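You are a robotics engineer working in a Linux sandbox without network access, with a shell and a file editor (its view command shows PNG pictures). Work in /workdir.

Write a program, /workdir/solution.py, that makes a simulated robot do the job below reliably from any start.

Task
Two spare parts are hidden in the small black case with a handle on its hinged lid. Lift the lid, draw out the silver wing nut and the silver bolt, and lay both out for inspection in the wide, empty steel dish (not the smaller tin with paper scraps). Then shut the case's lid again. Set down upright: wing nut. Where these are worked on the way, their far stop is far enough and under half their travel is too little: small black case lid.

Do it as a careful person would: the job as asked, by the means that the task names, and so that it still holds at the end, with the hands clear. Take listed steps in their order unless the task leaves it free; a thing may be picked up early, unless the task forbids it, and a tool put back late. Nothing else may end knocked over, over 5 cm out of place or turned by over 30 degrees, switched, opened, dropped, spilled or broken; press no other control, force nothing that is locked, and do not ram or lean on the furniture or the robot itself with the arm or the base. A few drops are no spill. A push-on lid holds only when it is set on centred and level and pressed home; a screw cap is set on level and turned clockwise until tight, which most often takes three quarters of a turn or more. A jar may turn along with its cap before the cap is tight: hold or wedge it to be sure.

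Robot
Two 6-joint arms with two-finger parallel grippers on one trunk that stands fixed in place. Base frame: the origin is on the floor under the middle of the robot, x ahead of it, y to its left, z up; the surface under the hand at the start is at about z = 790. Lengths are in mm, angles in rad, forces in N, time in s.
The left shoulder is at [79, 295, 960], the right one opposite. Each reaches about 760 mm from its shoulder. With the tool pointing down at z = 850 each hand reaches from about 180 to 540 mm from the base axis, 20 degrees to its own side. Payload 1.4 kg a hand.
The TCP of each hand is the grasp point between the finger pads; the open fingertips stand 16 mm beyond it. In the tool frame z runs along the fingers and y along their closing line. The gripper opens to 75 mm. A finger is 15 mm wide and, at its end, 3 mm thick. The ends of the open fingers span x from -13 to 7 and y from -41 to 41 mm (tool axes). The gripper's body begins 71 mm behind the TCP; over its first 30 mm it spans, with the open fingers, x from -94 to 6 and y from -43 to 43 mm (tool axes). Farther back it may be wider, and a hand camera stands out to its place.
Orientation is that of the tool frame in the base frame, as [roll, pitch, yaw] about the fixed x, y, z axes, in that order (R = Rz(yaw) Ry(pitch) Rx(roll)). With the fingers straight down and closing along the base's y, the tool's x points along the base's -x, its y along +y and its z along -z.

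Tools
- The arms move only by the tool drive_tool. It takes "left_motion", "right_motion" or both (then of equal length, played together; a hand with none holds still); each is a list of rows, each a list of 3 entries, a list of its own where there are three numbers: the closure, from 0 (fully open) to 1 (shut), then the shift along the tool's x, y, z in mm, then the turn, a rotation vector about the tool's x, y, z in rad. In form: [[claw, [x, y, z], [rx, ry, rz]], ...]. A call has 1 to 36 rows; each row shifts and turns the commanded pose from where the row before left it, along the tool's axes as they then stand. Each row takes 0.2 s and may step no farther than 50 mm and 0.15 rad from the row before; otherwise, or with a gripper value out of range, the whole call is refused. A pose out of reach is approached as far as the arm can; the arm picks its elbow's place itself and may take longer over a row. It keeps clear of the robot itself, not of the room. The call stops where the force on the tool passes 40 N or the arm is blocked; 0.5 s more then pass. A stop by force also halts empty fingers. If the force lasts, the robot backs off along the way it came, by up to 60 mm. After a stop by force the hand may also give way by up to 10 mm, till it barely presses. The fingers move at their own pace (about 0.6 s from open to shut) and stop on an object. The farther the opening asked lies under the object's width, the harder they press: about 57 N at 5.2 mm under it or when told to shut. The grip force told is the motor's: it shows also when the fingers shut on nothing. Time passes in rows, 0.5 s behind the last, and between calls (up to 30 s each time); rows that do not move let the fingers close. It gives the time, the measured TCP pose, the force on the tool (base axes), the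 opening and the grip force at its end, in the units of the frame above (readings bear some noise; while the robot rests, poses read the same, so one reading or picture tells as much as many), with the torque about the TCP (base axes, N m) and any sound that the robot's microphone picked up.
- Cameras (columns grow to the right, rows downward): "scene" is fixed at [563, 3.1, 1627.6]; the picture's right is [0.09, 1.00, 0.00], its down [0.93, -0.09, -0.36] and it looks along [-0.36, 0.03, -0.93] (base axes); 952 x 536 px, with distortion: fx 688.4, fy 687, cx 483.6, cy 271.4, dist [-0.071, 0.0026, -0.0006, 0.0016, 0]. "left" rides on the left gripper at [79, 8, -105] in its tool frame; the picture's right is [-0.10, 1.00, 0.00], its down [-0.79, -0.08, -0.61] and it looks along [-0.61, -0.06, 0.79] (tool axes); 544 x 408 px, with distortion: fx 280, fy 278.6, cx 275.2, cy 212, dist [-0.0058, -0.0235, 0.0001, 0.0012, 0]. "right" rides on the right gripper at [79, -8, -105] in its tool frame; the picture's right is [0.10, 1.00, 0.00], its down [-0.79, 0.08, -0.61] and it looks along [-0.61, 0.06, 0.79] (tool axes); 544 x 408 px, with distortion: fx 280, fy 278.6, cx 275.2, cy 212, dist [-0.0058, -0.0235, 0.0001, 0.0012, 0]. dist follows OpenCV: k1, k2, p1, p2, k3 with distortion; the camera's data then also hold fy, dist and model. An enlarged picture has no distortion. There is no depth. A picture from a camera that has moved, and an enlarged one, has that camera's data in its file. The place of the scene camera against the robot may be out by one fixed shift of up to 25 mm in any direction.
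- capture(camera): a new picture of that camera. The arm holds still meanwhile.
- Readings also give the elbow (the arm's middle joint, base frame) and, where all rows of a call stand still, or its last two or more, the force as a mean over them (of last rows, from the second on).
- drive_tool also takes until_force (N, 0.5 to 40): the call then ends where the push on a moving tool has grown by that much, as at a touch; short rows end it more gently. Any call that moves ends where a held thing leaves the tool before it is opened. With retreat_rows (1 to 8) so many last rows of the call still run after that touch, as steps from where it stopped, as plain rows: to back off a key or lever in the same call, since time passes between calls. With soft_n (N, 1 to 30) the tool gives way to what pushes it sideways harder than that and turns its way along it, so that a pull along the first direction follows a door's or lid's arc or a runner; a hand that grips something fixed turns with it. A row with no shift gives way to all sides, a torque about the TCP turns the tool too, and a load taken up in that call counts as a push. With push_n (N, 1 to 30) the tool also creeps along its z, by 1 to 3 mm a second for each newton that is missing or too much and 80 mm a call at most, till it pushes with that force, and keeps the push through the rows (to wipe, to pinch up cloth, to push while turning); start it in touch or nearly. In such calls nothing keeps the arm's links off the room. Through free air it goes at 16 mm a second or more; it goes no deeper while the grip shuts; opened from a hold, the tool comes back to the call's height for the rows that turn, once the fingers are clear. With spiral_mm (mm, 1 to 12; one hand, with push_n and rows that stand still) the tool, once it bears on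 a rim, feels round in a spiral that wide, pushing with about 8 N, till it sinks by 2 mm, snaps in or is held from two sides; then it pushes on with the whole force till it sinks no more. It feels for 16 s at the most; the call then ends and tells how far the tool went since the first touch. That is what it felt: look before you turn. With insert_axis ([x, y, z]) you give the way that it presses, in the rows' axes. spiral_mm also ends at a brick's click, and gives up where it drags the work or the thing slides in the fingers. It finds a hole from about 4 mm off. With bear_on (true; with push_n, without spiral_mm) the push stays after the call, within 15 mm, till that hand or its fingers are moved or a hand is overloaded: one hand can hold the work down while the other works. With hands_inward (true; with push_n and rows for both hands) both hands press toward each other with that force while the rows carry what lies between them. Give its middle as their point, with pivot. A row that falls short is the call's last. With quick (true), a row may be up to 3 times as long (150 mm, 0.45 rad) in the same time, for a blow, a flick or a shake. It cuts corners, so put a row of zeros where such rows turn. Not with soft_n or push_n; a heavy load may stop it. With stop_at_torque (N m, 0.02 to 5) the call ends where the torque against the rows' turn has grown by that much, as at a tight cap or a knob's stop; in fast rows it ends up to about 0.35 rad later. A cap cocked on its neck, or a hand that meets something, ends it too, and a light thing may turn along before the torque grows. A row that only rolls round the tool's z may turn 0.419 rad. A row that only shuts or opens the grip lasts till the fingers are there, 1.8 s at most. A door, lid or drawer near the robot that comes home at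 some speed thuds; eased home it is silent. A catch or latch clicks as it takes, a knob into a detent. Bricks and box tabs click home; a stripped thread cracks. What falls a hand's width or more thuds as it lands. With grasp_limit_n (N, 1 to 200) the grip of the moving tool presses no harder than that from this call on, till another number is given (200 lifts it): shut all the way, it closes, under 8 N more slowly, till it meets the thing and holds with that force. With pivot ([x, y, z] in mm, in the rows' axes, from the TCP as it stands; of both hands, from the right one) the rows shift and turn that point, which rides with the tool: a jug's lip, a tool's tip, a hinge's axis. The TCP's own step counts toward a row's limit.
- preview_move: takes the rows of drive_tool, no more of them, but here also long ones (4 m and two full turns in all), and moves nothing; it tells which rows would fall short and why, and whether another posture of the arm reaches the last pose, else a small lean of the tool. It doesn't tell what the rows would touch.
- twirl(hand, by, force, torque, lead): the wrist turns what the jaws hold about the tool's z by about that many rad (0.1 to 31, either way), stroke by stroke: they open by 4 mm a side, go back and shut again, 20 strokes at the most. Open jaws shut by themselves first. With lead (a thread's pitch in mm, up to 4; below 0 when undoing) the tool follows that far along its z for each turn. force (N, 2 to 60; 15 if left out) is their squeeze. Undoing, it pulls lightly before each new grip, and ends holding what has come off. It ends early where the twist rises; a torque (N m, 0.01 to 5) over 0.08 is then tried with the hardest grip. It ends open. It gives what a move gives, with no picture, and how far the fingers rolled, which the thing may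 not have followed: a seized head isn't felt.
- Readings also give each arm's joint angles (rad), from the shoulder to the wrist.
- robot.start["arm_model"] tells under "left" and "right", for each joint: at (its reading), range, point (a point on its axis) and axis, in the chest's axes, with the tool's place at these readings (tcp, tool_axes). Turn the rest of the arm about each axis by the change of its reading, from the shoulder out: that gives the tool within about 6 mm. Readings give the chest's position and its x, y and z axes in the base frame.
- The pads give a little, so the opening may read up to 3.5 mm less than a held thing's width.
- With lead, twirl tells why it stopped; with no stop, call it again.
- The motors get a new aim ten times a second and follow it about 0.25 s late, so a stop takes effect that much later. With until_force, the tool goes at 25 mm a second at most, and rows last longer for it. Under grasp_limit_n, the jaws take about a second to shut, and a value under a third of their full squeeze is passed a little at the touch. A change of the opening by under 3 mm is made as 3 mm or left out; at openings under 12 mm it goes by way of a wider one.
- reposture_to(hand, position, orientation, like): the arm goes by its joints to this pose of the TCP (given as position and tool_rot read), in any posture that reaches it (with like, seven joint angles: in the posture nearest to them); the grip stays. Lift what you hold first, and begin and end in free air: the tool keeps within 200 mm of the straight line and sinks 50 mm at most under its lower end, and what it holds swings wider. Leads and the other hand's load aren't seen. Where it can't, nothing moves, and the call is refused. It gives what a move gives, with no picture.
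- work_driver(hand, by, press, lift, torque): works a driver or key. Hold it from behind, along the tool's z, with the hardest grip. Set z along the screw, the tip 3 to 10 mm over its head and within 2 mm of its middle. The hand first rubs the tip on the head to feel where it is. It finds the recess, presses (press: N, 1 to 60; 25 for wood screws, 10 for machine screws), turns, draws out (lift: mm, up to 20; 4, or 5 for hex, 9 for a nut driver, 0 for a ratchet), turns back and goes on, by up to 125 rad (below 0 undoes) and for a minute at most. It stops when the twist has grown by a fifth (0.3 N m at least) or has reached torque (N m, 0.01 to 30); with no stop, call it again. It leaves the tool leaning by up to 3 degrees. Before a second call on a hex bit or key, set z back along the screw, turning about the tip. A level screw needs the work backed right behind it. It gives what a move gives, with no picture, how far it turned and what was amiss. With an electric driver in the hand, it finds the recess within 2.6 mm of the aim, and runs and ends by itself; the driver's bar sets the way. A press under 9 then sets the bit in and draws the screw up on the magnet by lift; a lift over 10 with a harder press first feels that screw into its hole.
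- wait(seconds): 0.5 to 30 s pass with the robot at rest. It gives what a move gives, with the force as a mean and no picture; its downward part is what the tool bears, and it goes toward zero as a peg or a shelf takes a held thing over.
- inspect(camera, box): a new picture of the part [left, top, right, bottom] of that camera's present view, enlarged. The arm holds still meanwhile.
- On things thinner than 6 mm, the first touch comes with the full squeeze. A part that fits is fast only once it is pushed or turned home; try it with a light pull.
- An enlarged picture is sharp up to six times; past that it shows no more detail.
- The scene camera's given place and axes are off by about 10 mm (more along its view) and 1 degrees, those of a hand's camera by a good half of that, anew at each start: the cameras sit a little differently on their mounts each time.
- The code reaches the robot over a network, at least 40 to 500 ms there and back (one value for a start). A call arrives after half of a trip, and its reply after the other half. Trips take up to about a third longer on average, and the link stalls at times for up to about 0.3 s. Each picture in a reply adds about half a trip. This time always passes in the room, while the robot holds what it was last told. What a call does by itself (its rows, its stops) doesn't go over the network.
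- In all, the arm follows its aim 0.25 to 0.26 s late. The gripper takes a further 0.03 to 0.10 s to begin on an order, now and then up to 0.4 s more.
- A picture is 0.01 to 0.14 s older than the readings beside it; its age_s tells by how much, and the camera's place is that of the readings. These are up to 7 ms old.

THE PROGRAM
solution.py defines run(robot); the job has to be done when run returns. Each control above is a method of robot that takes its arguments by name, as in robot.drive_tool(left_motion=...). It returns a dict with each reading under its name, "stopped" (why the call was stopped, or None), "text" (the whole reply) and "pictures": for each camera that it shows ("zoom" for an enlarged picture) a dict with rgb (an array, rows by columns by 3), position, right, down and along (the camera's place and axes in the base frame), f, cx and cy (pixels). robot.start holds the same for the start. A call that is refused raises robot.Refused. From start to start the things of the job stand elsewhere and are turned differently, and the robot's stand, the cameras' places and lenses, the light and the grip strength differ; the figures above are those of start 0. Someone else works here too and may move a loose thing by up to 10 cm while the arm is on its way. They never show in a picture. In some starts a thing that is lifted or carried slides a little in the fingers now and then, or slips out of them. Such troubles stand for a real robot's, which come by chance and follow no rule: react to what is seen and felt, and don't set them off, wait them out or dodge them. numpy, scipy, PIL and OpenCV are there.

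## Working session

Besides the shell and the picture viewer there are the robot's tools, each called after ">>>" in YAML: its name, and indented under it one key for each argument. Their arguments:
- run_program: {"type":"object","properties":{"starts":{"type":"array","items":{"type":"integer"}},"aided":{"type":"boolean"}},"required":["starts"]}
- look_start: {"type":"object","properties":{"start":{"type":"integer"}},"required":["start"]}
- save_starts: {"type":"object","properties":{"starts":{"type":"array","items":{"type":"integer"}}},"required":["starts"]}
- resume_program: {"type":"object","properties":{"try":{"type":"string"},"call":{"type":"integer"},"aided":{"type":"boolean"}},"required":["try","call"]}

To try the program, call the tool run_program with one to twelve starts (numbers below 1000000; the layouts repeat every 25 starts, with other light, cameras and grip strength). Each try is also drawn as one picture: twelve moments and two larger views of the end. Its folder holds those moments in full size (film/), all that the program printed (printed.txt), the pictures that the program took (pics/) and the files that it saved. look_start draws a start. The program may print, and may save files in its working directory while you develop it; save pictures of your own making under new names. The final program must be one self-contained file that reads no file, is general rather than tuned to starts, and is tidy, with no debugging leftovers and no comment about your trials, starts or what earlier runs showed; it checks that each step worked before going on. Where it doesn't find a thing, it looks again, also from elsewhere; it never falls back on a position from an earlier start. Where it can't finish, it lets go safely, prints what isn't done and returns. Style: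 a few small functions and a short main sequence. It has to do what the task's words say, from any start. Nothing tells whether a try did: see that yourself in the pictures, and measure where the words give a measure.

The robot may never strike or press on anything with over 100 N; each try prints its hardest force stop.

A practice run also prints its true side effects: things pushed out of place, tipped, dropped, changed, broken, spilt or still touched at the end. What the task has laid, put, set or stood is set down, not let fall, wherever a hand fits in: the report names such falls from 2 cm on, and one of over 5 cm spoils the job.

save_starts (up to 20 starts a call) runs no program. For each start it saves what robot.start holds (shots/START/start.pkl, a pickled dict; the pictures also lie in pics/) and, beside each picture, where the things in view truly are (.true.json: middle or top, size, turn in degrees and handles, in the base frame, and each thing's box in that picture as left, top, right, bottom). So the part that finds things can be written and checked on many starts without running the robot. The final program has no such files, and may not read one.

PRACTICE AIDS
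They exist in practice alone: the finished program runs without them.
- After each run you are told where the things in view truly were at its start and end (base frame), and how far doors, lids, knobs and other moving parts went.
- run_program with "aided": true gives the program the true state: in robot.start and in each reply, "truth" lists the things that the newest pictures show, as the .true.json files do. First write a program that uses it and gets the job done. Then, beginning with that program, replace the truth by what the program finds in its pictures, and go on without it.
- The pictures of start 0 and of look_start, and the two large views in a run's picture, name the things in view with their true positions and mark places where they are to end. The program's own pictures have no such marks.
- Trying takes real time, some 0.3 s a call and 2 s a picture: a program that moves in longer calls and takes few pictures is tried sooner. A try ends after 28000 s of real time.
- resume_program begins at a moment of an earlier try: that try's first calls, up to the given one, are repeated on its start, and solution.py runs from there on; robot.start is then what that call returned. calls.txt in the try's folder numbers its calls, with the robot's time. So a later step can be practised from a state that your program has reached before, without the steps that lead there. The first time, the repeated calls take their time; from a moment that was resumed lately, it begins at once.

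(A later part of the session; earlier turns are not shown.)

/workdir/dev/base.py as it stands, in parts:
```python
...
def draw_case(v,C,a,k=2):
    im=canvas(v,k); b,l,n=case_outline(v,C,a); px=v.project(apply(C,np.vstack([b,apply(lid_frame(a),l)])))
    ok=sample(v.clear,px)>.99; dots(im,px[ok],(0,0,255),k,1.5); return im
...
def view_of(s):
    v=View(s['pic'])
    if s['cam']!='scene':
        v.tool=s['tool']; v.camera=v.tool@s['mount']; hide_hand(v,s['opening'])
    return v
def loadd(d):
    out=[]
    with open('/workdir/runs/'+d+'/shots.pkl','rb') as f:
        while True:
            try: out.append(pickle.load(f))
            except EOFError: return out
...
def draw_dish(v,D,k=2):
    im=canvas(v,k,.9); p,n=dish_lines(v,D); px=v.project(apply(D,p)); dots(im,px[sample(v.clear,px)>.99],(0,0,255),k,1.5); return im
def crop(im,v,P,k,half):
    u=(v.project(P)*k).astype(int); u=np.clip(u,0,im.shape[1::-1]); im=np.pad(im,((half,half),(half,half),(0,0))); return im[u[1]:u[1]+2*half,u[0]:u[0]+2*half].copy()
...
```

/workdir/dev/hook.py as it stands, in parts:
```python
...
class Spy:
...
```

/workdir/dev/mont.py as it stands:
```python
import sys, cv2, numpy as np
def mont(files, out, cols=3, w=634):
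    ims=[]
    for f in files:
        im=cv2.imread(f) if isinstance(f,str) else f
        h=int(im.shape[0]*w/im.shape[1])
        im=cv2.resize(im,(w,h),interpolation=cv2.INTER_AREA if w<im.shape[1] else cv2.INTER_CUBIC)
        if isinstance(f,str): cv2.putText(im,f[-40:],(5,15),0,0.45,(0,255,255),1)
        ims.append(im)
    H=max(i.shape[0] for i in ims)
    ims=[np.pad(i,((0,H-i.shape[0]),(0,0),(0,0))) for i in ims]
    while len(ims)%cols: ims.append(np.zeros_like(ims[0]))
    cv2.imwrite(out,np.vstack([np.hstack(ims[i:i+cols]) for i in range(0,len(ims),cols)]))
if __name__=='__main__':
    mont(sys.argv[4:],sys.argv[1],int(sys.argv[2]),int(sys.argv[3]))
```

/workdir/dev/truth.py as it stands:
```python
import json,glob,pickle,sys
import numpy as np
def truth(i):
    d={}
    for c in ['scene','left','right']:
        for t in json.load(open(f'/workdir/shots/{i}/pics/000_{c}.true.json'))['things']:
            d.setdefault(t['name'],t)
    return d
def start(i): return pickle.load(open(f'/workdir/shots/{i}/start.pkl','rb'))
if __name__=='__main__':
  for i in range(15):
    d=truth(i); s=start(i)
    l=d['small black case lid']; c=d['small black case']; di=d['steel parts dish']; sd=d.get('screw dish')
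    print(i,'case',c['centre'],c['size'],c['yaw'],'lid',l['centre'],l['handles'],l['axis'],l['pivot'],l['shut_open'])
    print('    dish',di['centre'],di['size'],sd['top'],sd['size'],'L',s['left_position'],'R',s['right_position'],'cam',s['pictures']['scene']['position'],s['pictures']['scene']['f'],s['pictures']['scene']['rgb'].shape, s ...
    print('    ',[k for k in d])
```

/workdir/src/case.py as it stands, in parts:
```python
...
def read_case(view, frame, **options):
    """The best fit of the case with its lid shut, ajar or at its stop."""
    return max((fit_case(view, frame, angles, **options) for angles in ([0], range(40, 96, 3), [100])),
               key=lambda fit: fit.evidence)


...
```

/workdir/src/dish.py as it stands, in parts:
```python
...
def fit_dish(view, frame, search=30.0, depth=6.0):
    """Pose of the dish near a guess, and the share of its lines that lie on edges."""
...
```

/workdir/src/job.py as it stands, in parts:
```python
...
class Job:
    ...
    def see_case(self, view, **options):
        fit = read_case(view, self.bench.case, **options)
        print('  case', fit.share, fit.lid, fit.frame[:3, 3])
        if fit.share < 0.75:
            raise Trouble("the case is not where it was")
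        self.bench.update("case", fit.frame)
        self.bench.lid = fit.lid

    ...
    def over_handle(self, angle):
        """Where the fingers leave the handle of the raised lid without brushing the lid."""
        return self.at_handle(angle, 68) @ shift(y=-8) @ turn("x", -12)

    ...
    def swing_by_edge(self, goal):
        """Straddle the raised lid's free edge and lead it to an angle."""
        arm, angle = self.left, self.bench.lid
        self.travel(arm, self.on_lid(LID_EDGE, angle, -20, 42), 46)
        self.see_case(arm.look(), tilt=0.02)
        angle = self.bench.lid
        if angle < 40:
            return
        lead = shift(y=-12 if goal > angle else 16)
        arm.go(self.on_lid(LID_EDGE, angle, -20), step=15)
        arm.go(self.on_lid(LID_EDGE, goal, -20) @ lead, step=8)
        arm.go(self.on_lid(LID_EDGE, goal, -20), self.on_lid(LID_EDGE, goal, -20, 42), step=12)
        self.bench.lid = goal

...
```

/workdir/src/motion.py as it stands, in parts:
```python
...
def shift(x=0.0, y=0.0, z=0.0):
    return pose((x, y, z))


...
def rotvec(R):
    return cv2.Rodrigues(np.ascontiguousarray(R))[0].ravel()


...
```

```bash
cd /workdir; cat src/dish.py src/parts.py; cat dev/build.sh dev/hook.py dev/spy.py dev/base.py dev/sh.py
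```

```text
# ---------------------------------------------------------------- the dish

# Dish frame: origin in the middle of its foot, z up.
RIM_RADIUS, RIM_HEIGHT = 74.0, 41.0
FLOOR_RADIUS, DISH_FLOOR = 63.5, 10.0


def dish_lines(view, frame):
    """Visible points on the dish's rim and round its floor, in its own frame, and their normals in the picture."""
    gap = 5 * view.scale(frame[:3, 3])
    rim, floor = (along_line(view, apply(frame, circle(*c)), gap)
                  for c in ((RIM_RADIUS, RIM_HEIGHT), (FLOOR_RADIUS, DISH_FLOOR)))
    inside = np.linalg.norm(view.on_plane(view.project(floor[0]), frame, RIM_HEIGHT)[:, :2], axis=1) < RIM_RADIUS - 3
    return apply(inv(frame), np.vstack([rim[0], floor[0][inside]])), np.vstack([rim[1], floor[1][inside]])


def find_ridges(view, pixels, normals, reach):
    """How far along each normal the picture changes most, and how clearly."""
    steps = np.arange(-reach - 4, reach + 4.01, 0.5)
    lines = pixels[:, None] + steps[:, None] * normals[:, None]
    side = normals[:, None, ::-1] * [1, -1]
    profile = np.log(np.maximum(sum(sample(view.grey, lines + k * side) for k in (-1, 0, 1)) / 3, 0) + 20)
    change = np.abs(gaussian_filter1d(profile, 1.2, axis=1, order=1, mode="nearest")) * (sample(view.clear, lines) > 0.99)
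    change = gaussian_filter1d(change, 3.0, axis=1, mode="nearest")
    k = 8 + (change * np.exp(-0.5 * (steps / (reach + 1)) ** 2))[:, 8:-8].argmax(axis=1)
    return steps[k], np.clip(change[np.arange(len(k)), k] / 0.02 - 0.3, 0, 1)


def fit_dish(view, frame, search=30.0, depth=6.0):
    """Pose of the dish near a guess, and the share of its lines that lie on edges."""
    mm = view.scale(frame[:3, 3])
    field = edge_field(view, 0.7 * mm, 2 * mm)
    for reach in (search, 12):
        points, normals = dish_lines(view, frame)
        moves = np.mgrid[-reach:reach + 1:3, -reach:reach + 1:3, -depth:depth + 1:depth].reshape(3, -1).T
        score = agreement(field, view.project(apply(frame, points + moves[:, None])), normals).sum(1)
        frame = frame @ shift(*moves[score.argmax()])

    def edges(v):
        points, normals = dish_lines(view, frame @ twist(np.r_[v, 0]))
        return (lambda u: apply(frame @ twist(np.r_[u, 0]), points)), normals

    reaches = [max(2, round(r * mm)) for r in (5, 4, 3, 2, 2)]
    v, _ = fit_edges(view, edges, [6, 6, depth, 0.04, 0.04], reaches, find_ridges)
    frame = frame @ twist(np.r_[v, 0])
    points, normals = dish_lines(view, frame)
    pixels = view.project(apply(frame, points))
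    seen = sample(view.clear, pixels) > 0.99
    hits = agreement(edge_field(view, 0.5 * mm, mm), pixels, normals)[seen] > 0.4
    return frame, hits.sum() / max(seen.sum(), 60)


def search_dish(view):
    """The dish anywhere on the table, or None."""
    middle = shift(420, 0, TABLE)
    mm = view.scale(middle[:3, 3])
    field = edge_field(view, 0.7 * mm, 3 * mm)
    points, normals = dish_lines(view, middle)
    spots = np.mgrid[-160:201:5, -400:401:5, 0:1].reshape(3, -1).T
    scores = agreement(field, view.project(apply(middle, points + spots[:, None])), normals).sum(1)
    fits = []
    for _ in range(4):
        best = spots[scores.argmax()]
        fits.append(fit_dish(view, middle @ shift(*best), 24, 25))
        scores[np.linalg.norm(spots - best, axis=1) < 60] = -np.inf
    frame, share = max(fits, key=lambda fit: fit[1])
    return frame if share > 0.7 else None
# ---------------------------------------------------------------- the two parts

class Part:
    """A spare part: convex bodies and lines in its own frame, and the ways in which it can lie.

    The frame's origin is under its middle as it stands, x runs along its length and z up.
    """

    def __init__(self, name, width, bodies, faces, rests, thread=None):
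        self.name, self.width, self.bodies, self.faces = name, width, bodies, faces
        self.rests, self.thread, self.points = rests, thread, np.vstack(bodies)

    def lines(self, view, frame):
        """Points on its visible edges, in its own frame, and their normals in the picture."""
        gap = 1.5 * view.scale(frame[:3, 3])
        hulls = [cv2.convexHull(view.project(apply(frame, body)).astype(np.float32)) for body in self.bodies]
        found = []
        for body, hull in zip(self.bodies, hulls):
            points, normals = outline(view, apply(frame, body), gap)
            free = [all(cv2.pointPolygonTest(other, tuple(p), False) < 0 for other in hulls if other is not hull)
                    for p in view.project(points)]
            found.append((points[free], normals[free]))
        eye = apply(inv(frame), view.camera[:3, 3])
        for ring, facing in self.faces:
            if facing * eye[2] > 0.3 * np.linalg.norm(eye):
                found.append(along_line(view, apply(frame, ring), gap * 0.7))
        points, normals = (np.vstack(column) for column in zip(*found))
        return apply(inv(frame), points), normals


def wing(side):
    shape = [(6, 4.5), (13, 9), (17, 13), (18.4, 15.8), (18, 18), (15.5, 19), (12.5, 17.6), (5.3, 9.5)]
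    return np.array([[side * x, y, z] for x, z in shape for y in (-1.3, 1.3)])


def lying_rod(radius, ends, corners):
    """A rod along x that lies, head and tip, on a level surface."""
    rod = np.vstack([circle(radius, end, corners)[:, [2, 0, 1]] for end in ends])
    return apply(shift(z=6.8) @ turn("y", -3.5), rod)


ON_SIDE = [shift(z=5.6) @ turn("x", -96) @ turn("z", roll) @ shift(z=-5) for roll in (-11, 11)]
NUT = Part("wing nut", 13.0, [np.vstack([circle(7.5, 0, 20), circle(6, 9.5, 20)]), wing(1), wing(-1)],
           [(circle(3.7, 9.5), 1), (circle(5.9, 9.5), 1), (circle(3.7, 0), -1), (circle(7.4, 0), -1)],
           [np.eye(4)] + ON_SIDE)
BOLT = Part("bolt", 10.0, [lying_rod(4.7, (-28.4, 21.6), 20), lying_rod(9.6, (21.6, 28.2), 6)], [], [np.eye(4)],
            thread=apply(shift(z=6.8) @ turn("y", -3.5), [[x, 0, 0] for x in np.linspace(-26, 19, 24)]))


def part_scores(view, fields, part, frame, moves):
    """How well a part matches the picture at a pose, after each of several moves in the base frame."""
    points, normals = part.lines(view, frame)
    poses = moves @ frame
    score = agreement(fields[0], view.project(apply(poses, points)), normals).mean(-1)
    if part.thread is None:
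        return score
    line = view.project(apply(frame, part.thread))
    way = np.tile((line[-1] - line[0]) / np.linalg.norm(line[-1] - line[0]), (len(line), 1))
    return 0.75 * score + 0.25 * agreement(fields[1], view.project(apply(poses, part.thread)), way).mean(-1)


def find_part(view, part, ground, reach, depth=2.0, allowed=None):
    """The part's best match on a level surface around the origin of `ground`: pose, way of lying, score."""
    mm = view.scale(ground[:3, 3])
    thread = edge_field(view, 0.1 * mm, mm, 0.05)
    coarse, fine = ([edge_field(view, blur * mm, spread * mm), thread] for blur, spread in ((0.6, 1.0), (0.5, 0.3)))
    grid = np.mgrid[-reach[0]:reach[0] + 1:2, -reach[1]:reach[1] + 1:2, 0:1].reshape(3, -1).T
    grid = grid if allowed is None else grid[allowed(apply(ground, grid))]
    moves = twists(np.c_[grid @ ground[:3, :3].T, 0 * grid])
    tries = []
    for rest, lying in enumerate(part.rests):
        for yaw in range(0, 360, 10):
            scores = part_scores(view, coarse, part, ground @ turn("z", yaw) @ lying, moves)
            tries.append((scores.max(), moves[scores.argmax()] @ ground @ turn("z", yaw), rest))
    fits = []
    for _, spot, rest in sorted(tries, key=lambda t: -t[0])[:8]:
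        sight = spot[:3, 3] - view.camera[:3, 3]
        sight = inv(spot)[:3, :3] @ sight / abs(sight @ spot[:3, 2])

        def moved(rows):
            return spot @ twists(np.c_[rows[:, :2], 0 * rows[:, :3], rows[:, 2]] + np.outer(rows[:, 3], np.r_[sight, 0, 0, 0]))

        def score(rows):
            return part_scores(view, fine, part, spot @ part.rests[rest], moved(rows) @ inv(spot)) - 0.01 * (rows[:, 3] / depth) ** 2

        v, best = climb(score, np.zeros(4), [1, 1, 0.05, depth])
        fits.append((best, moved(v[None])[0], rest))
    best, spot, rest = max(fits, key=lambda f: f[0])
    return spot, rest, best
#!/bin/bash
# build.sh [probe]: with no argument the final file; 'spy' the final file with recording
cd /workdir
parts=""; for f in head motion vision fingers arm case dish parts plan job; do [ -f src/$f.py ] && parts="$parts src/$f.py"; done
python3 - "$1" $parts <<'PY'
import sys
s="\n\n\n".join(open(f).read().strip("\n") for f in sys.argv[2:])+"\n"
if sys.argv[1]: s+=open('dev/hook.py').read()+open('dev/%s.py'%sys.argv[1]).read()
open('solution.py','w').write(s); compile(s,'solution.py','exec'); print(len(s.splitlines()),'lines')
PY

# ---- development hooks
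import pickle, time
np.set_printoptions(precision=1, suppress=True, linewidth=170)
class Spy:
    def __init__(s, robot):
        s.robot=robot; s.start=robot.start; s.Refused=robot.Refused; s.truth={}; s.n=0; s.keep(robot.start); s.tag=''
    def keep(s, r):
        s.last=r
        for x in r.get('truth') or []: s.truth[x['name']]=x
    def __getattr__(s, k):
        f=getattr(s.robot,k)
        def g(**kw):
            r=f(**kw); s.n+=1; s.keep(r)
            if r.get('stopped') and 'as much as was asked' not in r['stopped']: print('   [call %d stopped: %s]'%(s.n,r['stopped']))
            if 'heard' in r['text']: print('   [call %d %s]'%(s.n,r['text'][r['text'].index('heard'):][:60].strip()))
            if k in('capture','inspect') and kw['camera']=='scene': record(s,'scene',list(r['pictures'].values())[0])
            return r
        return g
def record(spy,cam,pic,**kw):
    with open('shots.pkl','ab') as f: pickle.dump(dict(cam=cam,pic=pic,truth=dict(spy.truth),call=spy.n,tag=spy.tag,**kw),f)
_view=Arm.view
def _v(s,picture):
    record(s.robot,s.side,picture,tool=s.tool,aim=s.aim,opening=s.opening,mount=s.mount)
    return _view(s,picture)
Arm.view=_v
def show(T): return '%s rot %s'%(T[:3,3],np.degrees(rotvec(T[:3,:3])))
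_run=run
def run(robot):
    spy=Spy(robot)
    def wrap(name):
        f=getattr(Job,name)
        def g(s,*a,**k):
            spy.tag=name+' '+' '.join(x.name for x in a if isinstance(x,Part)); print('>',spy.tag,'call',spy.n); t=time.process_time()
            try: return f(s,*a,**k)
            finally:
                if name in('pick','place'): print('   truth',[(n,x['centre'],x.get('yaw'),x.get('tilt'),x.get('foot_top_z')) for n,x in spy.truth.items() if n in('wing nut','bolt')])
        setattr(Job,name,g)
    for n in 'survey raise_by_handle lower_by_handle swing_by_edge pick place view_case'.split(): wrap(n)
    _run(spy); print('cpu',round(time.process_time()))
import sys,pickle,glob,os,time
for f in 'head motion vision fingers arm case dish parts plan job'.split():
    if os.path.exists(f'/workdir/src/{f}.py'): exec(compile(open(f'/workdir/src/{f}.py').read(),f'/workdir/src/{f}.py','exec'))
np.set_printoptions(precision=2,suppress=True,linewidth=170)
from mont import mont
from truth import truth,start
def canvas(view,k=2,gamma=0.7):
    im=(255*(np.clip(view.rgb[...,::-1],0,255)/255)**gamma).astype(np.uint8)
    return cv2.resize(im,None,fx=k,fy=k,interpolation=cv2.INTER_CUBIC)
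def dots(im,px,col,k=2,r=1):
    for u in np.reshape(px,(-1,2)):
        if np.abs(u).max()<5000: cv2.circle(im,tuple(int(round(v*16)) for v in (u+.5)*k-.5),int(r*16),col,-1,cv2.LINE_AA,4)
def label(im,t): cv2.putText(im,str(t),(5,int(im.shape[1]/22)),0,im.shape[1]/750,(0,255,255),max(1,im.shape[1]//500)); return im
def draw_case(v,C,a,k=2):
    im=canvas(v,k); b,l,n=case_outline(v,C,a); px=v.project(apply(C,np.vstack([b,apply(lid_frame(a),l)])))
    ok=sample(v.clear,px)>.99; dots(im,px[ok],(0,0,255),k,1.5); return im
def load(run):
    d=glob.glob(f'/workdir/runs/{int(run):03d}_*')[0]; out=[]
    with open(d+'/shots.pkl','rb') as f:
        while True:
            try: out.append(pickle.load(f))
            except EOFError: return out
def view_of(s):
    v=View(s['pic'])
    if s['cam']!='scene':
        v.tool=s['tool']; v.camera=v.tool@s['mount']; hide_hand(v,s['opening'])
    return v
def loadd(d):
    out=[]
    with open('/workdir/runs/'+d+'/shots.pkl','rb') as f:
        while True:
            try: out.append(pickle.load(f))
            except EOFError: return out
def true_case(s):
    c=s['truth']['small black case']; return shift(*c['centre'][:2],790)@turn('z',c['yaw']+90)
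def true_lid(s): return s['truth']['small black case lid']['now']
def draw_dish(v,D,k=2):
    im=canvas(v,k,.9); p,n=dish_lines(v,D); px=v.project(apply(D,p)); dots(im,px[sample(v.clear,px)>.99],(0,0,255),k,1.5); return im
def crop(im,v,P,k,half):
    u=(v.project(P)*k).astype(int); u=np.clip(u,0,im.shape[1::-1]); im=np.pad(im,((half,half),(half,half),(0,0))); return im[u[1]:u[1]+2*half,u[0]:u[0]+2*half].copy()
def true_dish(s): return shift(*s['truth']['steel parts dish']['centre'][:2],790)
def draw_part(im,v,part,spot,rest,k=1,col=(0,0,255)):
    F=spot@part.rests[rest]; p,n=part.lines(v,F); dots(im,v.project(apply(F,p)),col,k,1.2); return im
from base import *
# sh.py run_dir idx cols width
def loadd(d):
    out=[]
    with open('/workdir/runs/'+d+'/shots.pkl','rb') as f:
        while True:
            try: out.append(pickle.load(f))
            except EOFError: return out
if __name__=='__main__':
    S=loadd(sys.argv[1]); idx=eval(sys.argv[2]) if sys.argv[2]!='all' else range(len(S))
    mont([label(S[i]['pic']['rgb'][...,::-1].copy(),f"{i} c{S[i]['call']} {S[i]['tag']}") for i in idx if i<len(S)],'m.png',int(sys.argv[3]),int(sys.argv[4])); print(len(S))
```

```bash
cd /workdir; sed -i 's/@ shift(y=-8) @ turn("x", -12)/@ shift(y=8) @ turn("x", -12)/; s/lead = shift(y=-12 if goal > angle else 16)/lead = shift(y=14 if goal > angle else -16)/' src/job.py; cat dev/p2.py; cat dev/probe.py 2>/dev/null | head -80; ls dev; dev/build.sh spy
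```

```text
def run(robot):
    robot=Spy(robot); T=robot.truth
    L,R=Arm(robot,'left'),Arm(robot,'right')
    R.go(tool_at((200,-450,990)))
    def log(t): print(t,'aim %.1f read'%L.aim[2,3],L.tool[:3,3],'F',L.force,'t',robot.last['clock'])
    for pos,yaw,lean in (((330,0),-45,15),((330,260),0,15),((480,-10),-35,25)):
        def at(z): return shift(*pos,z)@turn('z',yaw)@tool_at((0,0,0),0,-lean)@shift(-6.5,0,-16)
        L.go(pose(np.r_[pos,920],at(0)[:3,:3]),opening=30); L.go(at(840)); log('hover')
        L.go(at(815)); log('down')
        for z in range(811,770,-4): L.go(at(z)); log('step')
        for z in range(779,805,4): L.go(at(z)); log('up')
        L.go(at(840)); L.go(at(815)); log('down')
        print(L.move(at(775),until_force=5,step=5)); log('until5')
        L.go(shift(z=2)@L.aim); log('up2')
        L.go(at(840)); log('hover'); L.go(at(815)); log('down')
        print(L.move(*[L.aim]*8,push_n=3)); log('push3'); print(robot.last['text'][:300])
        L.aim=L.tool
        L.go(at(840)); log('hover'); L.go(pose(np.r_[pos,920],at(0)[:3,:3]))
arm1.py
base.py
build.sh
cam.py
fing.py
fitcase.py
fitnut.py
hook.py
kin.py
lib0.py
lib1.py
m.png
mont.py
p1.py
p2.py
sh.py
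show.py
spy.py
t.py
truth.py
1101 lines
```

>>> run_program:
  starts: [0]
  aided: true

```text
start 0: the program crashed; ended at 87 s after 51 calls; force stops 0; side effects: none; picture: runs/011_start0/film.png
truly, at the start (base frame, mm): small black case lid middle [401.0, 100.0, 835.0], turned to -0.0 degrees (shut 0.0, open 100.0); screw dish top [397.0, -94.0, 804.0], turned -150.0 degrees; steel parts dish middle [397.0, -94.0, 811.0], turned -150.0 degrees; small black case middle [400.0, 100.0, 808.0], turned -90.0 degrees; short white plate middle [565.0, 330.0, 795.0], turned 1.0 degrees; batch card middle [565.0, 40.0, 791.0], turned -87.0 degrees; liner paper wad middle [560.0, -241.0, 801.0]; scrap tin middle [580.0, -250.0, 820.0], turned -90.0 degrees; liner paper wad middle [578.0, -270.0, 803.0]; rubber stamp middle [710.0, 80.0, 829.0], turned -90.0 degrees
truly, at the end (base frame, mm): small black case lid middle [457.0, 100.0, 865.0], turned to 100.0 degrees (shut 0.0, open 100.0); wing nut middle [403.0, -115.0, 814.0], turned -160.0 degrees; screw dish top [397.0, -94.0, 804.0], turned -150.0 degrees; bolt middle [401.0, 130.0, 803.0], turned -89.0 degrees; small black case middle [401.0, 100.0, 808.0], turned -89.0 degrees; batch card middle [565.0, 40.0, 791.0], turned -87.0 degrees; steel parts dish middle [397.0, -94.0, 811.0], turned -150.0 degrees; short white plate middle [565.0, 330.0, 795.0], turned 1.0 degrees; rubber stamp middle [710.0, 80.0, 829.0], turned -90.0 degrees; ink pad middle [710.0, -20.0, 798.0], turned -90.0 degrees; tampon bundle middle [764.0, 184.0, 849.0], turned 50.0 degrees; clear jar middle [790.0, 190.0, 861.0], turned -78.0 degrees; copper lid middle [790.0, 190.0, 928.0], turned -78.0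 degrees; liner paper wad middle [560.0, -241.0, 801.0]; tampon bundle middle [798.0, 215.0, 849.0], turned -20.0 degrees; tampon bundle middle [808.0, 170.0, 849.0], turned -90.0 degrees
truly, parts that move: small black case lid turns from 0 (shut) to 100 (open) degrees: -0 at the start, -0 to 100 on the way, 100 at the end
.59129534455082 [400.   83.9 789.9]
> view_case  call 18
  case 0.958974358974359 100.05323845496201 [401.2  84.8 792.9]
> view_case  call 20
  case 0.9504950495049505 100.0462235229865 [400.7  84.6 792.2]
  part wing nut case 0.81 [400.4  49.5 797.8] 89 0
grasp wing nut right [-172.     5.  -179.3]
> pick wing nut call 23
  case 0.8888888888888888 100.25361539341708 [402.5  96.2 791.7]
  part wing nut case 0.76 [401.9  61.  796. ] -90 0
  part wing nut case 0.73 [402.   61.5 798. ] -88 0
  miss [ 1.2  1.3 -2.7]
  grip 11.6
  lifted 11.6
   truth [('wing nut', [399.0, 64.0, 851.0], -90.0, 2, [841.0, 861.0]), ('bolt', [401.0, 130.0, 803.0], -89.0, 0, [794.0, 811.0])]
> place wing nut call 34
  dish 0.9084507042253521 [397.6 -97.  791.7]
  part wing nut dish 0.34 [ 375.9 -105.   849.5] -162 0
  touched [2.6 0.5 6.8]
  part wing nut dish 0.6 [ 403.7 -116.3  802.3] -162 0
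   truth [('wing nut', [403.0, -115.0, 814.0], -160.0, 0, [804.0, 823.0]), ('bolt', [401.0, 130.0, 803.0], -89.0, 0, [794.0, 811.0])]
> view_case  call 44
  case 0.9009009009009009 100.03114137156619 [400.1  84.8 792.5]
  part bolt case 0.42 [414.   26.5 799. ] -1 0
  part bolt case 0.61 [401.2 114.7 795.9] 90 0
grasp bolt left [172.    5.   -0.7]
> pick bolt call 49
  case 0.7421052631578947 99.86947324966921 [401.7  89.1 793.6]
   truth [('wing nut', [403.0, -115.0, 814.0], -160.0, 0, [804.0, 823.0]), ('bolt', [401.0, 130.0, 803.0], -89.0, 0, [794.0, 811.0])]
Traceback (most recent call last):
  File "solution.py", line 1101, in run
    _run(spy); print('cpu',round(time.process_time()))
    ~~~~^^^^^
  File "solution.py", line 1059, in run
    job.lay_out(part)
    ~~~~~~~~~~~^^^^^^
  File "solution.py", line 1050, in lay_out
    self.pick(arm, part, grasp)
    ~~~~~~~~~^^^^^^^^^^^^^^^^^^
  File "solution.py", line 1096, in g
    try: return f(s,*a,**k)
                ~^^^^^^^^^^
  File "solution.py", line 1009, in pick
    self.see_holder(arm, planned.spot[:3, 3])
    ~~~~~~~~~~~~~~~^^^^^^^^^^^^^^^^^^^^^^^^^^
  File "solution.py", line 985, in see_holder
    self.see_case(arm.look(), tilt=0.02)
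    ~~~~~~~~~~~~~^^^^^^^^^^^^^^^^^^^^^^^
  File "solution.py", line 872, in see_case
    raise Trouble("the case is not where it was")
<run_path>.Trouble: the case is not where it was
```

```bash
cd /workdir; cat runs/011_start0/printed.txt | head -20; cat runs/011_start0/calls.txt | cut -c1-150 | head -60; cd dev; python3 sh.py 011_start0 all 5 400
```

```text
> survey  call 0
> view_case  call 3
  case 1.0 0.010696763993036908 [398.5  84.4 794.6]
> raise_by_handle  call 5
  case 0.95 0.021416558175218186 [396.1  86.1 795. ]
> swing_by_edge  call 13
  case 0.8774193548387097 70.59129534455082 [400.   83.9 789.9]
> view_case  call 18
  case 0.958974358974359 100.05323845496201 [401.2  84.8 792.9]
> view_case  call 20
  case 0.9504950495049505 100.0462235229865 [400.7  84.6 792.2]
  part wing nut case 0.81 [400.4  49.5 797.8] 89 0
grasp wing nut right [-172.     5.  -179.3]
> pick wing nut call 23
  case 0.8888888888888888 100.25361539341708 [402.5  96.2 791.7]
  part wing nut case 0.76 [401.9  61.  796. ] -90 0
  part wing nut case 0.73 [402.   61.5 798. ] -88 0
  miss [ 1.2  1.3 -2.7]
  grip 11.6
  lifted 11.6
1 2.5 s drive_tool
2 5.6 s drive_tool
3 6.0 s capture
4 11.4 s drive_tool
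5 11.8 s capture
6 14.5 s drive_tool
7 14.8 s capture
8 16.2 s drive_tool
9 17.6 s drive_tool
10 18.9 s drive_tool
11 23.0 s drive_tool
12 24.5 s drive_tool
13 26.7 s drive_tool
14 28.0 s drive_tool
15 28.4 s capture
16 30.4 s drive_tool
17 32.7 s drive_tool
18 34.8 s drive_tool
19 36.1 s drive_tool
20 36.6 s capture
21 38.5 s drive_tool
22 38.9 s capture
23 40.1 s inspect
24 45.0 s drive_tool
25 49.1 s drive_tool
26 49.5 s capture
27 50.2 s inspect
28 51.9 s drive_tool
29 53.3 s drive_tool
30 54.5 s drive_tool
31 55.9 s drive_tool
32 56.3 s inspect
33 58.1 s drive_tool
34 60.1 s drive_tool
35 63.6 s drive_tool
36 64.0 s capture
37 64.7 s inspect
38 66.3 s drive_tool
39 67.7 s drive_tool
40 69.0 s drive_tool
41 70.5 s drive_tool
42 71.8 s drive_tool
43 73.5 s drive_tool
44 73.9 s inspect
45 77.9 s drive_tool
46 81.7 s drive_tool
47 82.0 s capture
48 83.2 s inspect
49 84.2 s inspect
50 86.4 s drive_tool
51 86.8 s capture
17
```

View /workdir/runs/011_start0/film.png

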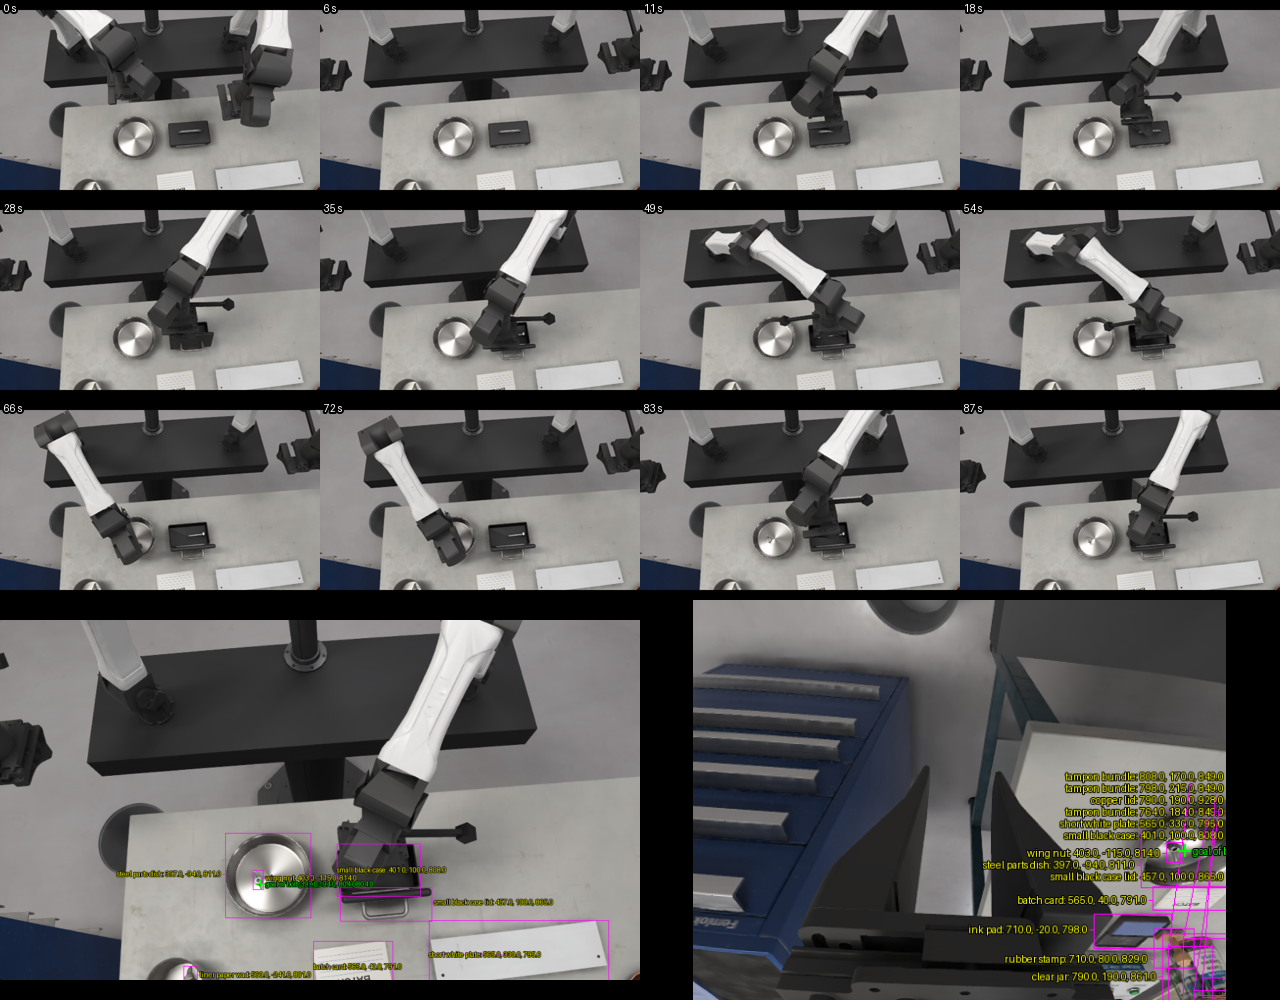

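View /workdir/dev/m.png

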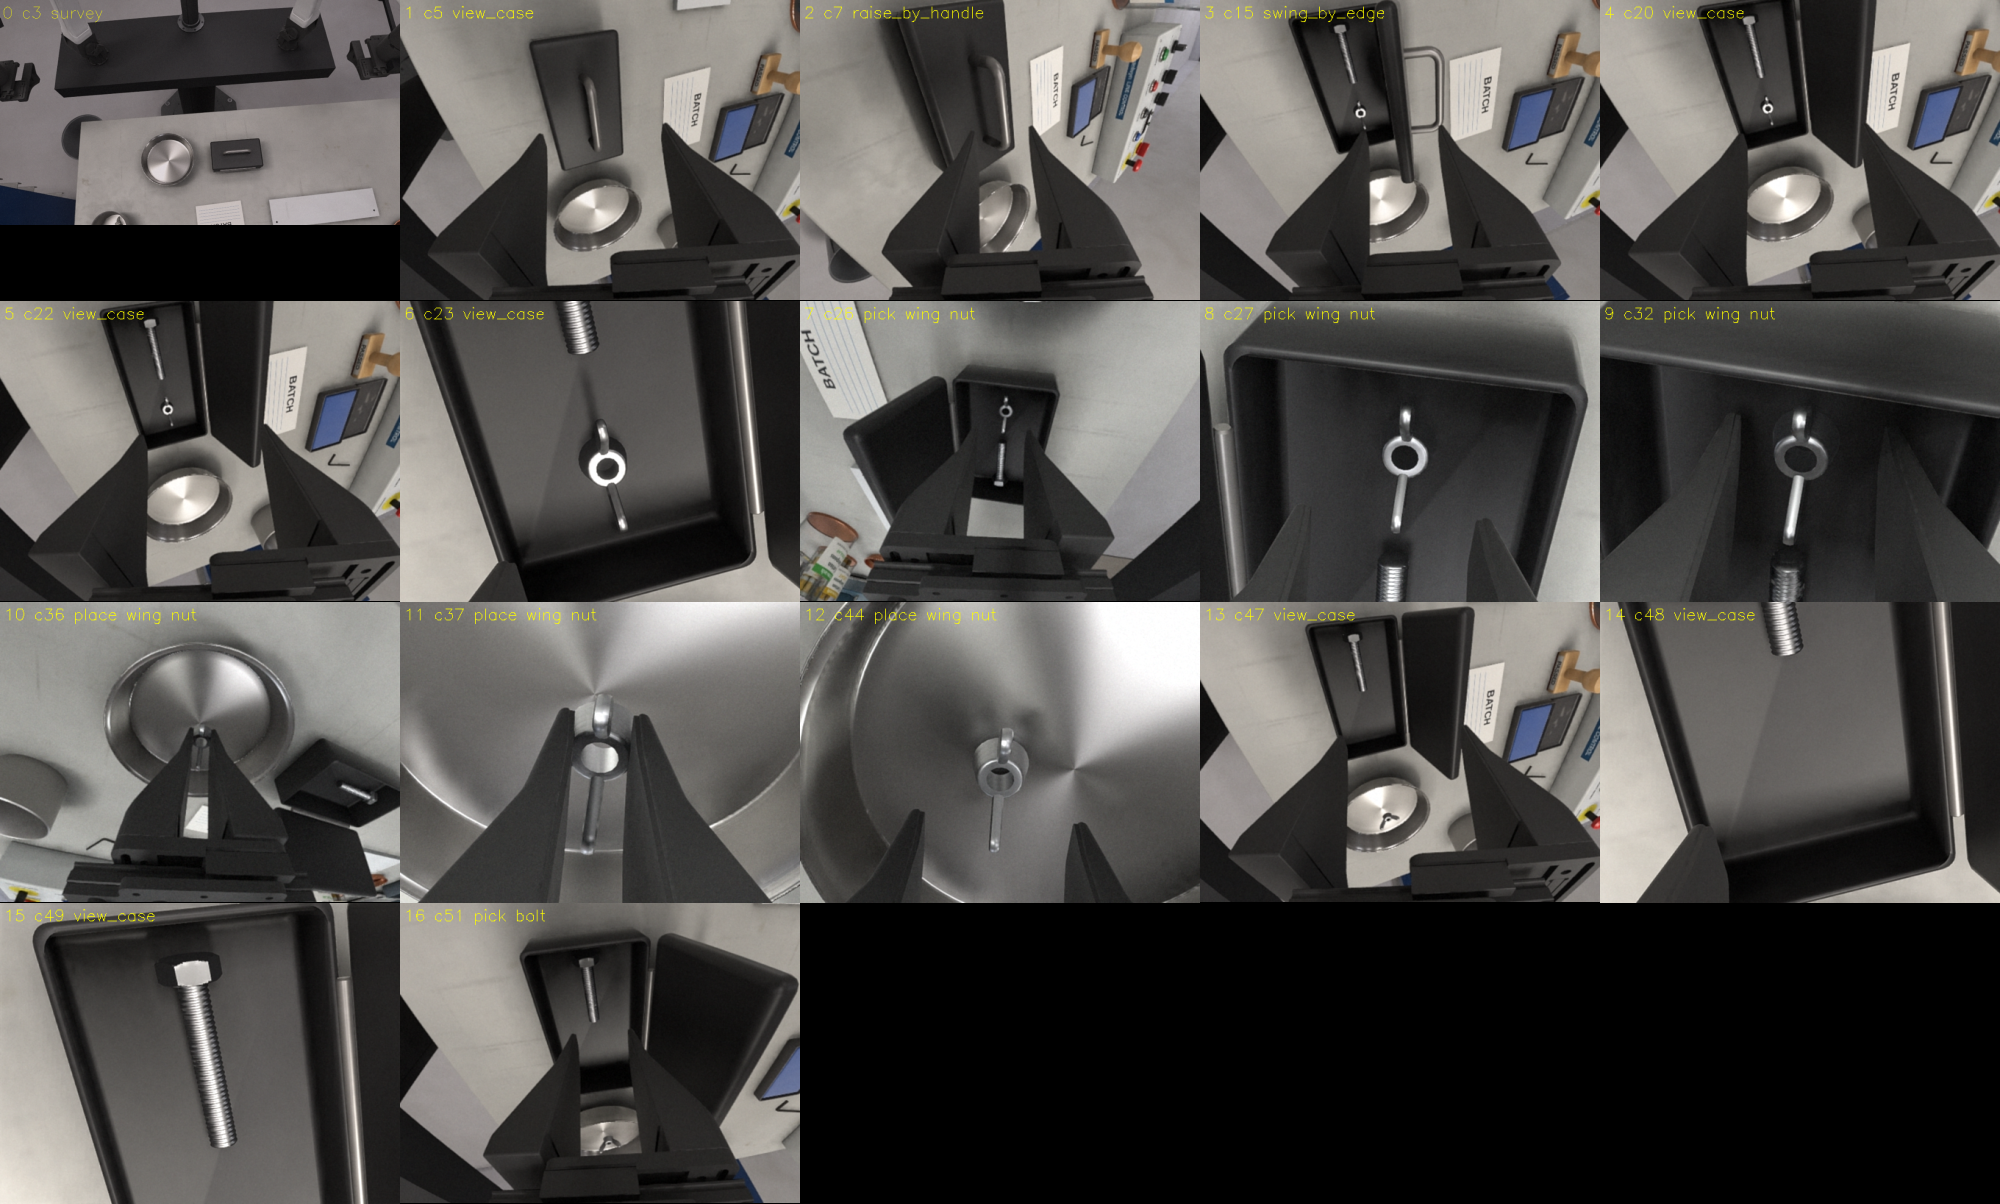

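```bash
cd /workdir/dev; cat > t.py <<'E'
from base import *
import base
S=loadd('011_start0')
ims=[]
for i,g in ((16,(400.1,84.8,792.5)),(7,(400.7,84.6,792))):
    v=view_of(S[i]); f=read_case(v,shift(*g),tilt=0.02); print(f.share,f.lid,f.frame[:3,3],np.degrees(rotvec(f.frame[:3,:3])))
    ims.append(draw_case(v,f.frame,f.lid))
for fl,r in ((10,63.5),(14,62),(14,63.5)):
    base.DISH_FLOOR=fl; base.FLOOR_RADIUS=r
    v=view_of(S[10]); D,sh=fit_dish(v,shift(397,-94,790),48); print(fl,r,D[:3,3],sh,np.degrees(rotvec(D[:3,:3])))
    im=draw_dish(v,D,4); ims.append(crop(im,v,D[:3,3],4,600))
mont(ims,'m.png',3,700)
E
python3 t.py
```

```text
0.7553191489361702 99.94303162168237 [401.75  89.05 793.48] [-2.75 -0.35 -0.55]
0.8741258741258742 100.10902950626239 [402.43  96.07 791.89] [-0.96  0.6   0.23]
10 63.5 [397.67 -97.01 791.64] 0.9084507042253521 [-0.4  -0.12  0.  ]
14 62 [395.22 -98.27 791.82] 0.8866666666666667 [-2.22  1.77  0.  ]
14 63.5 [397.64 -97.59 789.38] 0.8940397350993378 [-1.36  0.19 -0.  ]
```

View /workdir/dev/m.png

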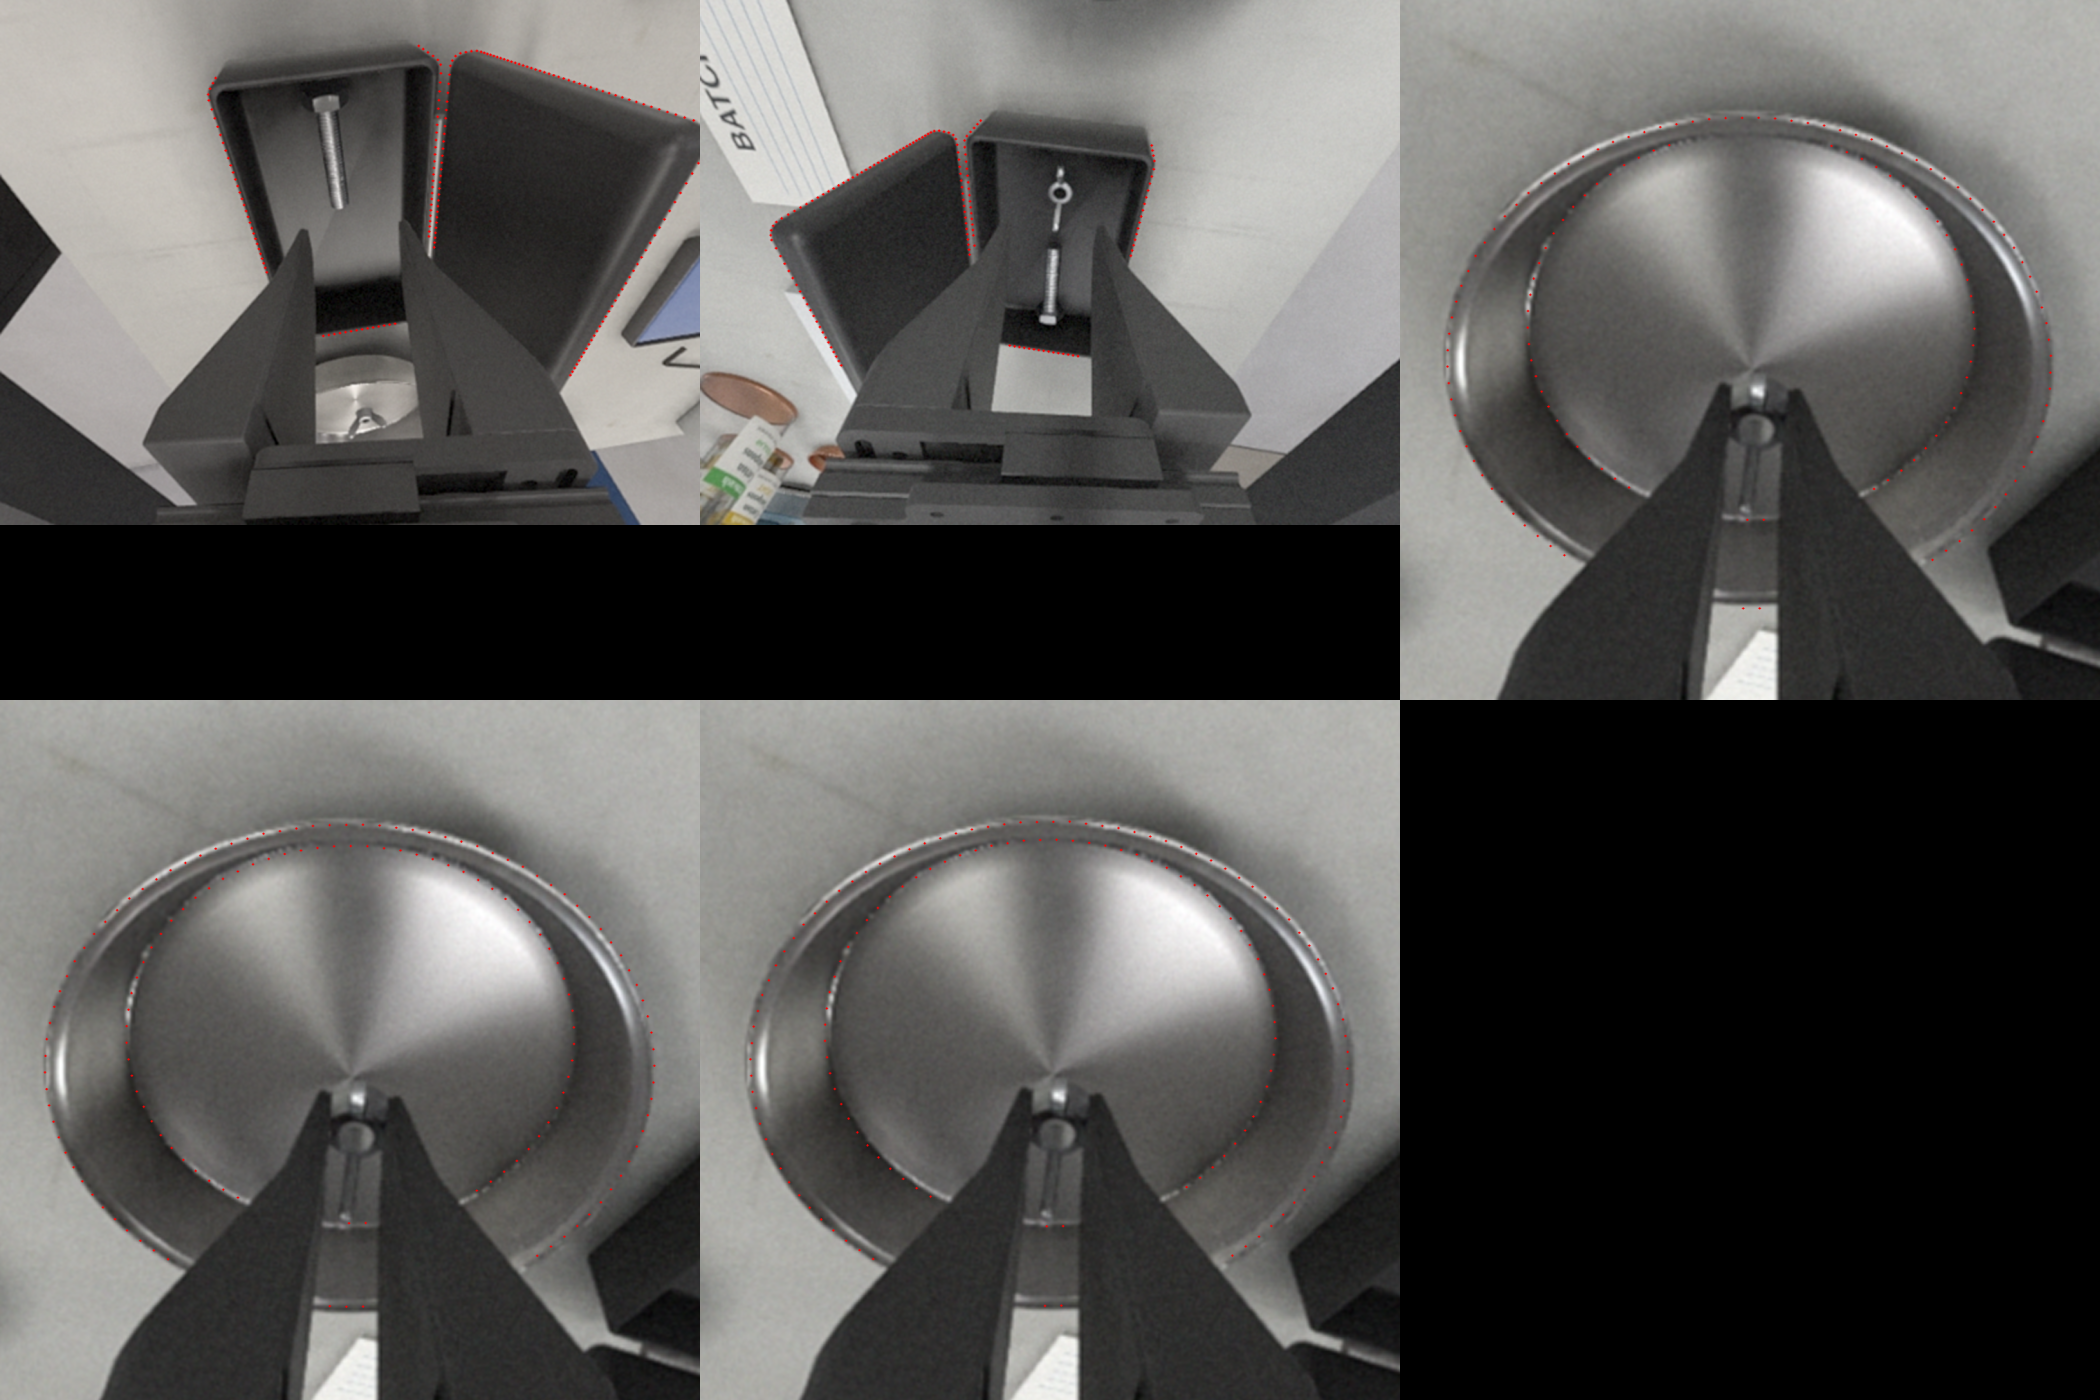

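```bash
cd /workdir; sed -i 's/FLOOR_RADIUS, DISH_FLOOR = 63.5, 10.0/FLOOR_RADIUS, DISH_FLOOR = 63.5, 14.0/' src/dish.py; sed -i 's/if fit.share < 0.75:/if fit.share < 0.6:/' src/job.py
cat > dev/spy.py <<'E'
_run=run
def run(robot):
    spy=Spy(robot)
    def wrap(name):
        f=getattr(Job,name)
        def g(s,*a,**k):
            spy.tag=name+' '+' '.join(x.name for x in a if isinstance(x,Part)); print('>',spy.tag,'call',spy.n); t=time.process_time()
            try: return f(s,*a,**k)
            finally:
                if name in('pick','place'): print('   truth',[(n,x['centre'],x.get('yaw'),x.get('tilt'),x.get('foot_top_z')) for n,x in spy.truth.items() if n in('wing nut','bolt')])
        setattr(Job,name,g)
    for n in 'survey raise_by_handle lower_by_handle swing_by_edge pick place view_case'.split(): wrap(n)
    import sys,traceback
    out=sys.stdout; sys.stdout=open('log.txt','w',buffering=1)
    try: _run(spy)
    except Exception: traceback.print_exc(file=sys.stdout)
    print('cpu',round(time.process_time())); sys.stdout=out
    print(''.join(open('log.txt').readlines()[-3:]))
E
dev/build.sh spy
```

```text
1106 lines
```

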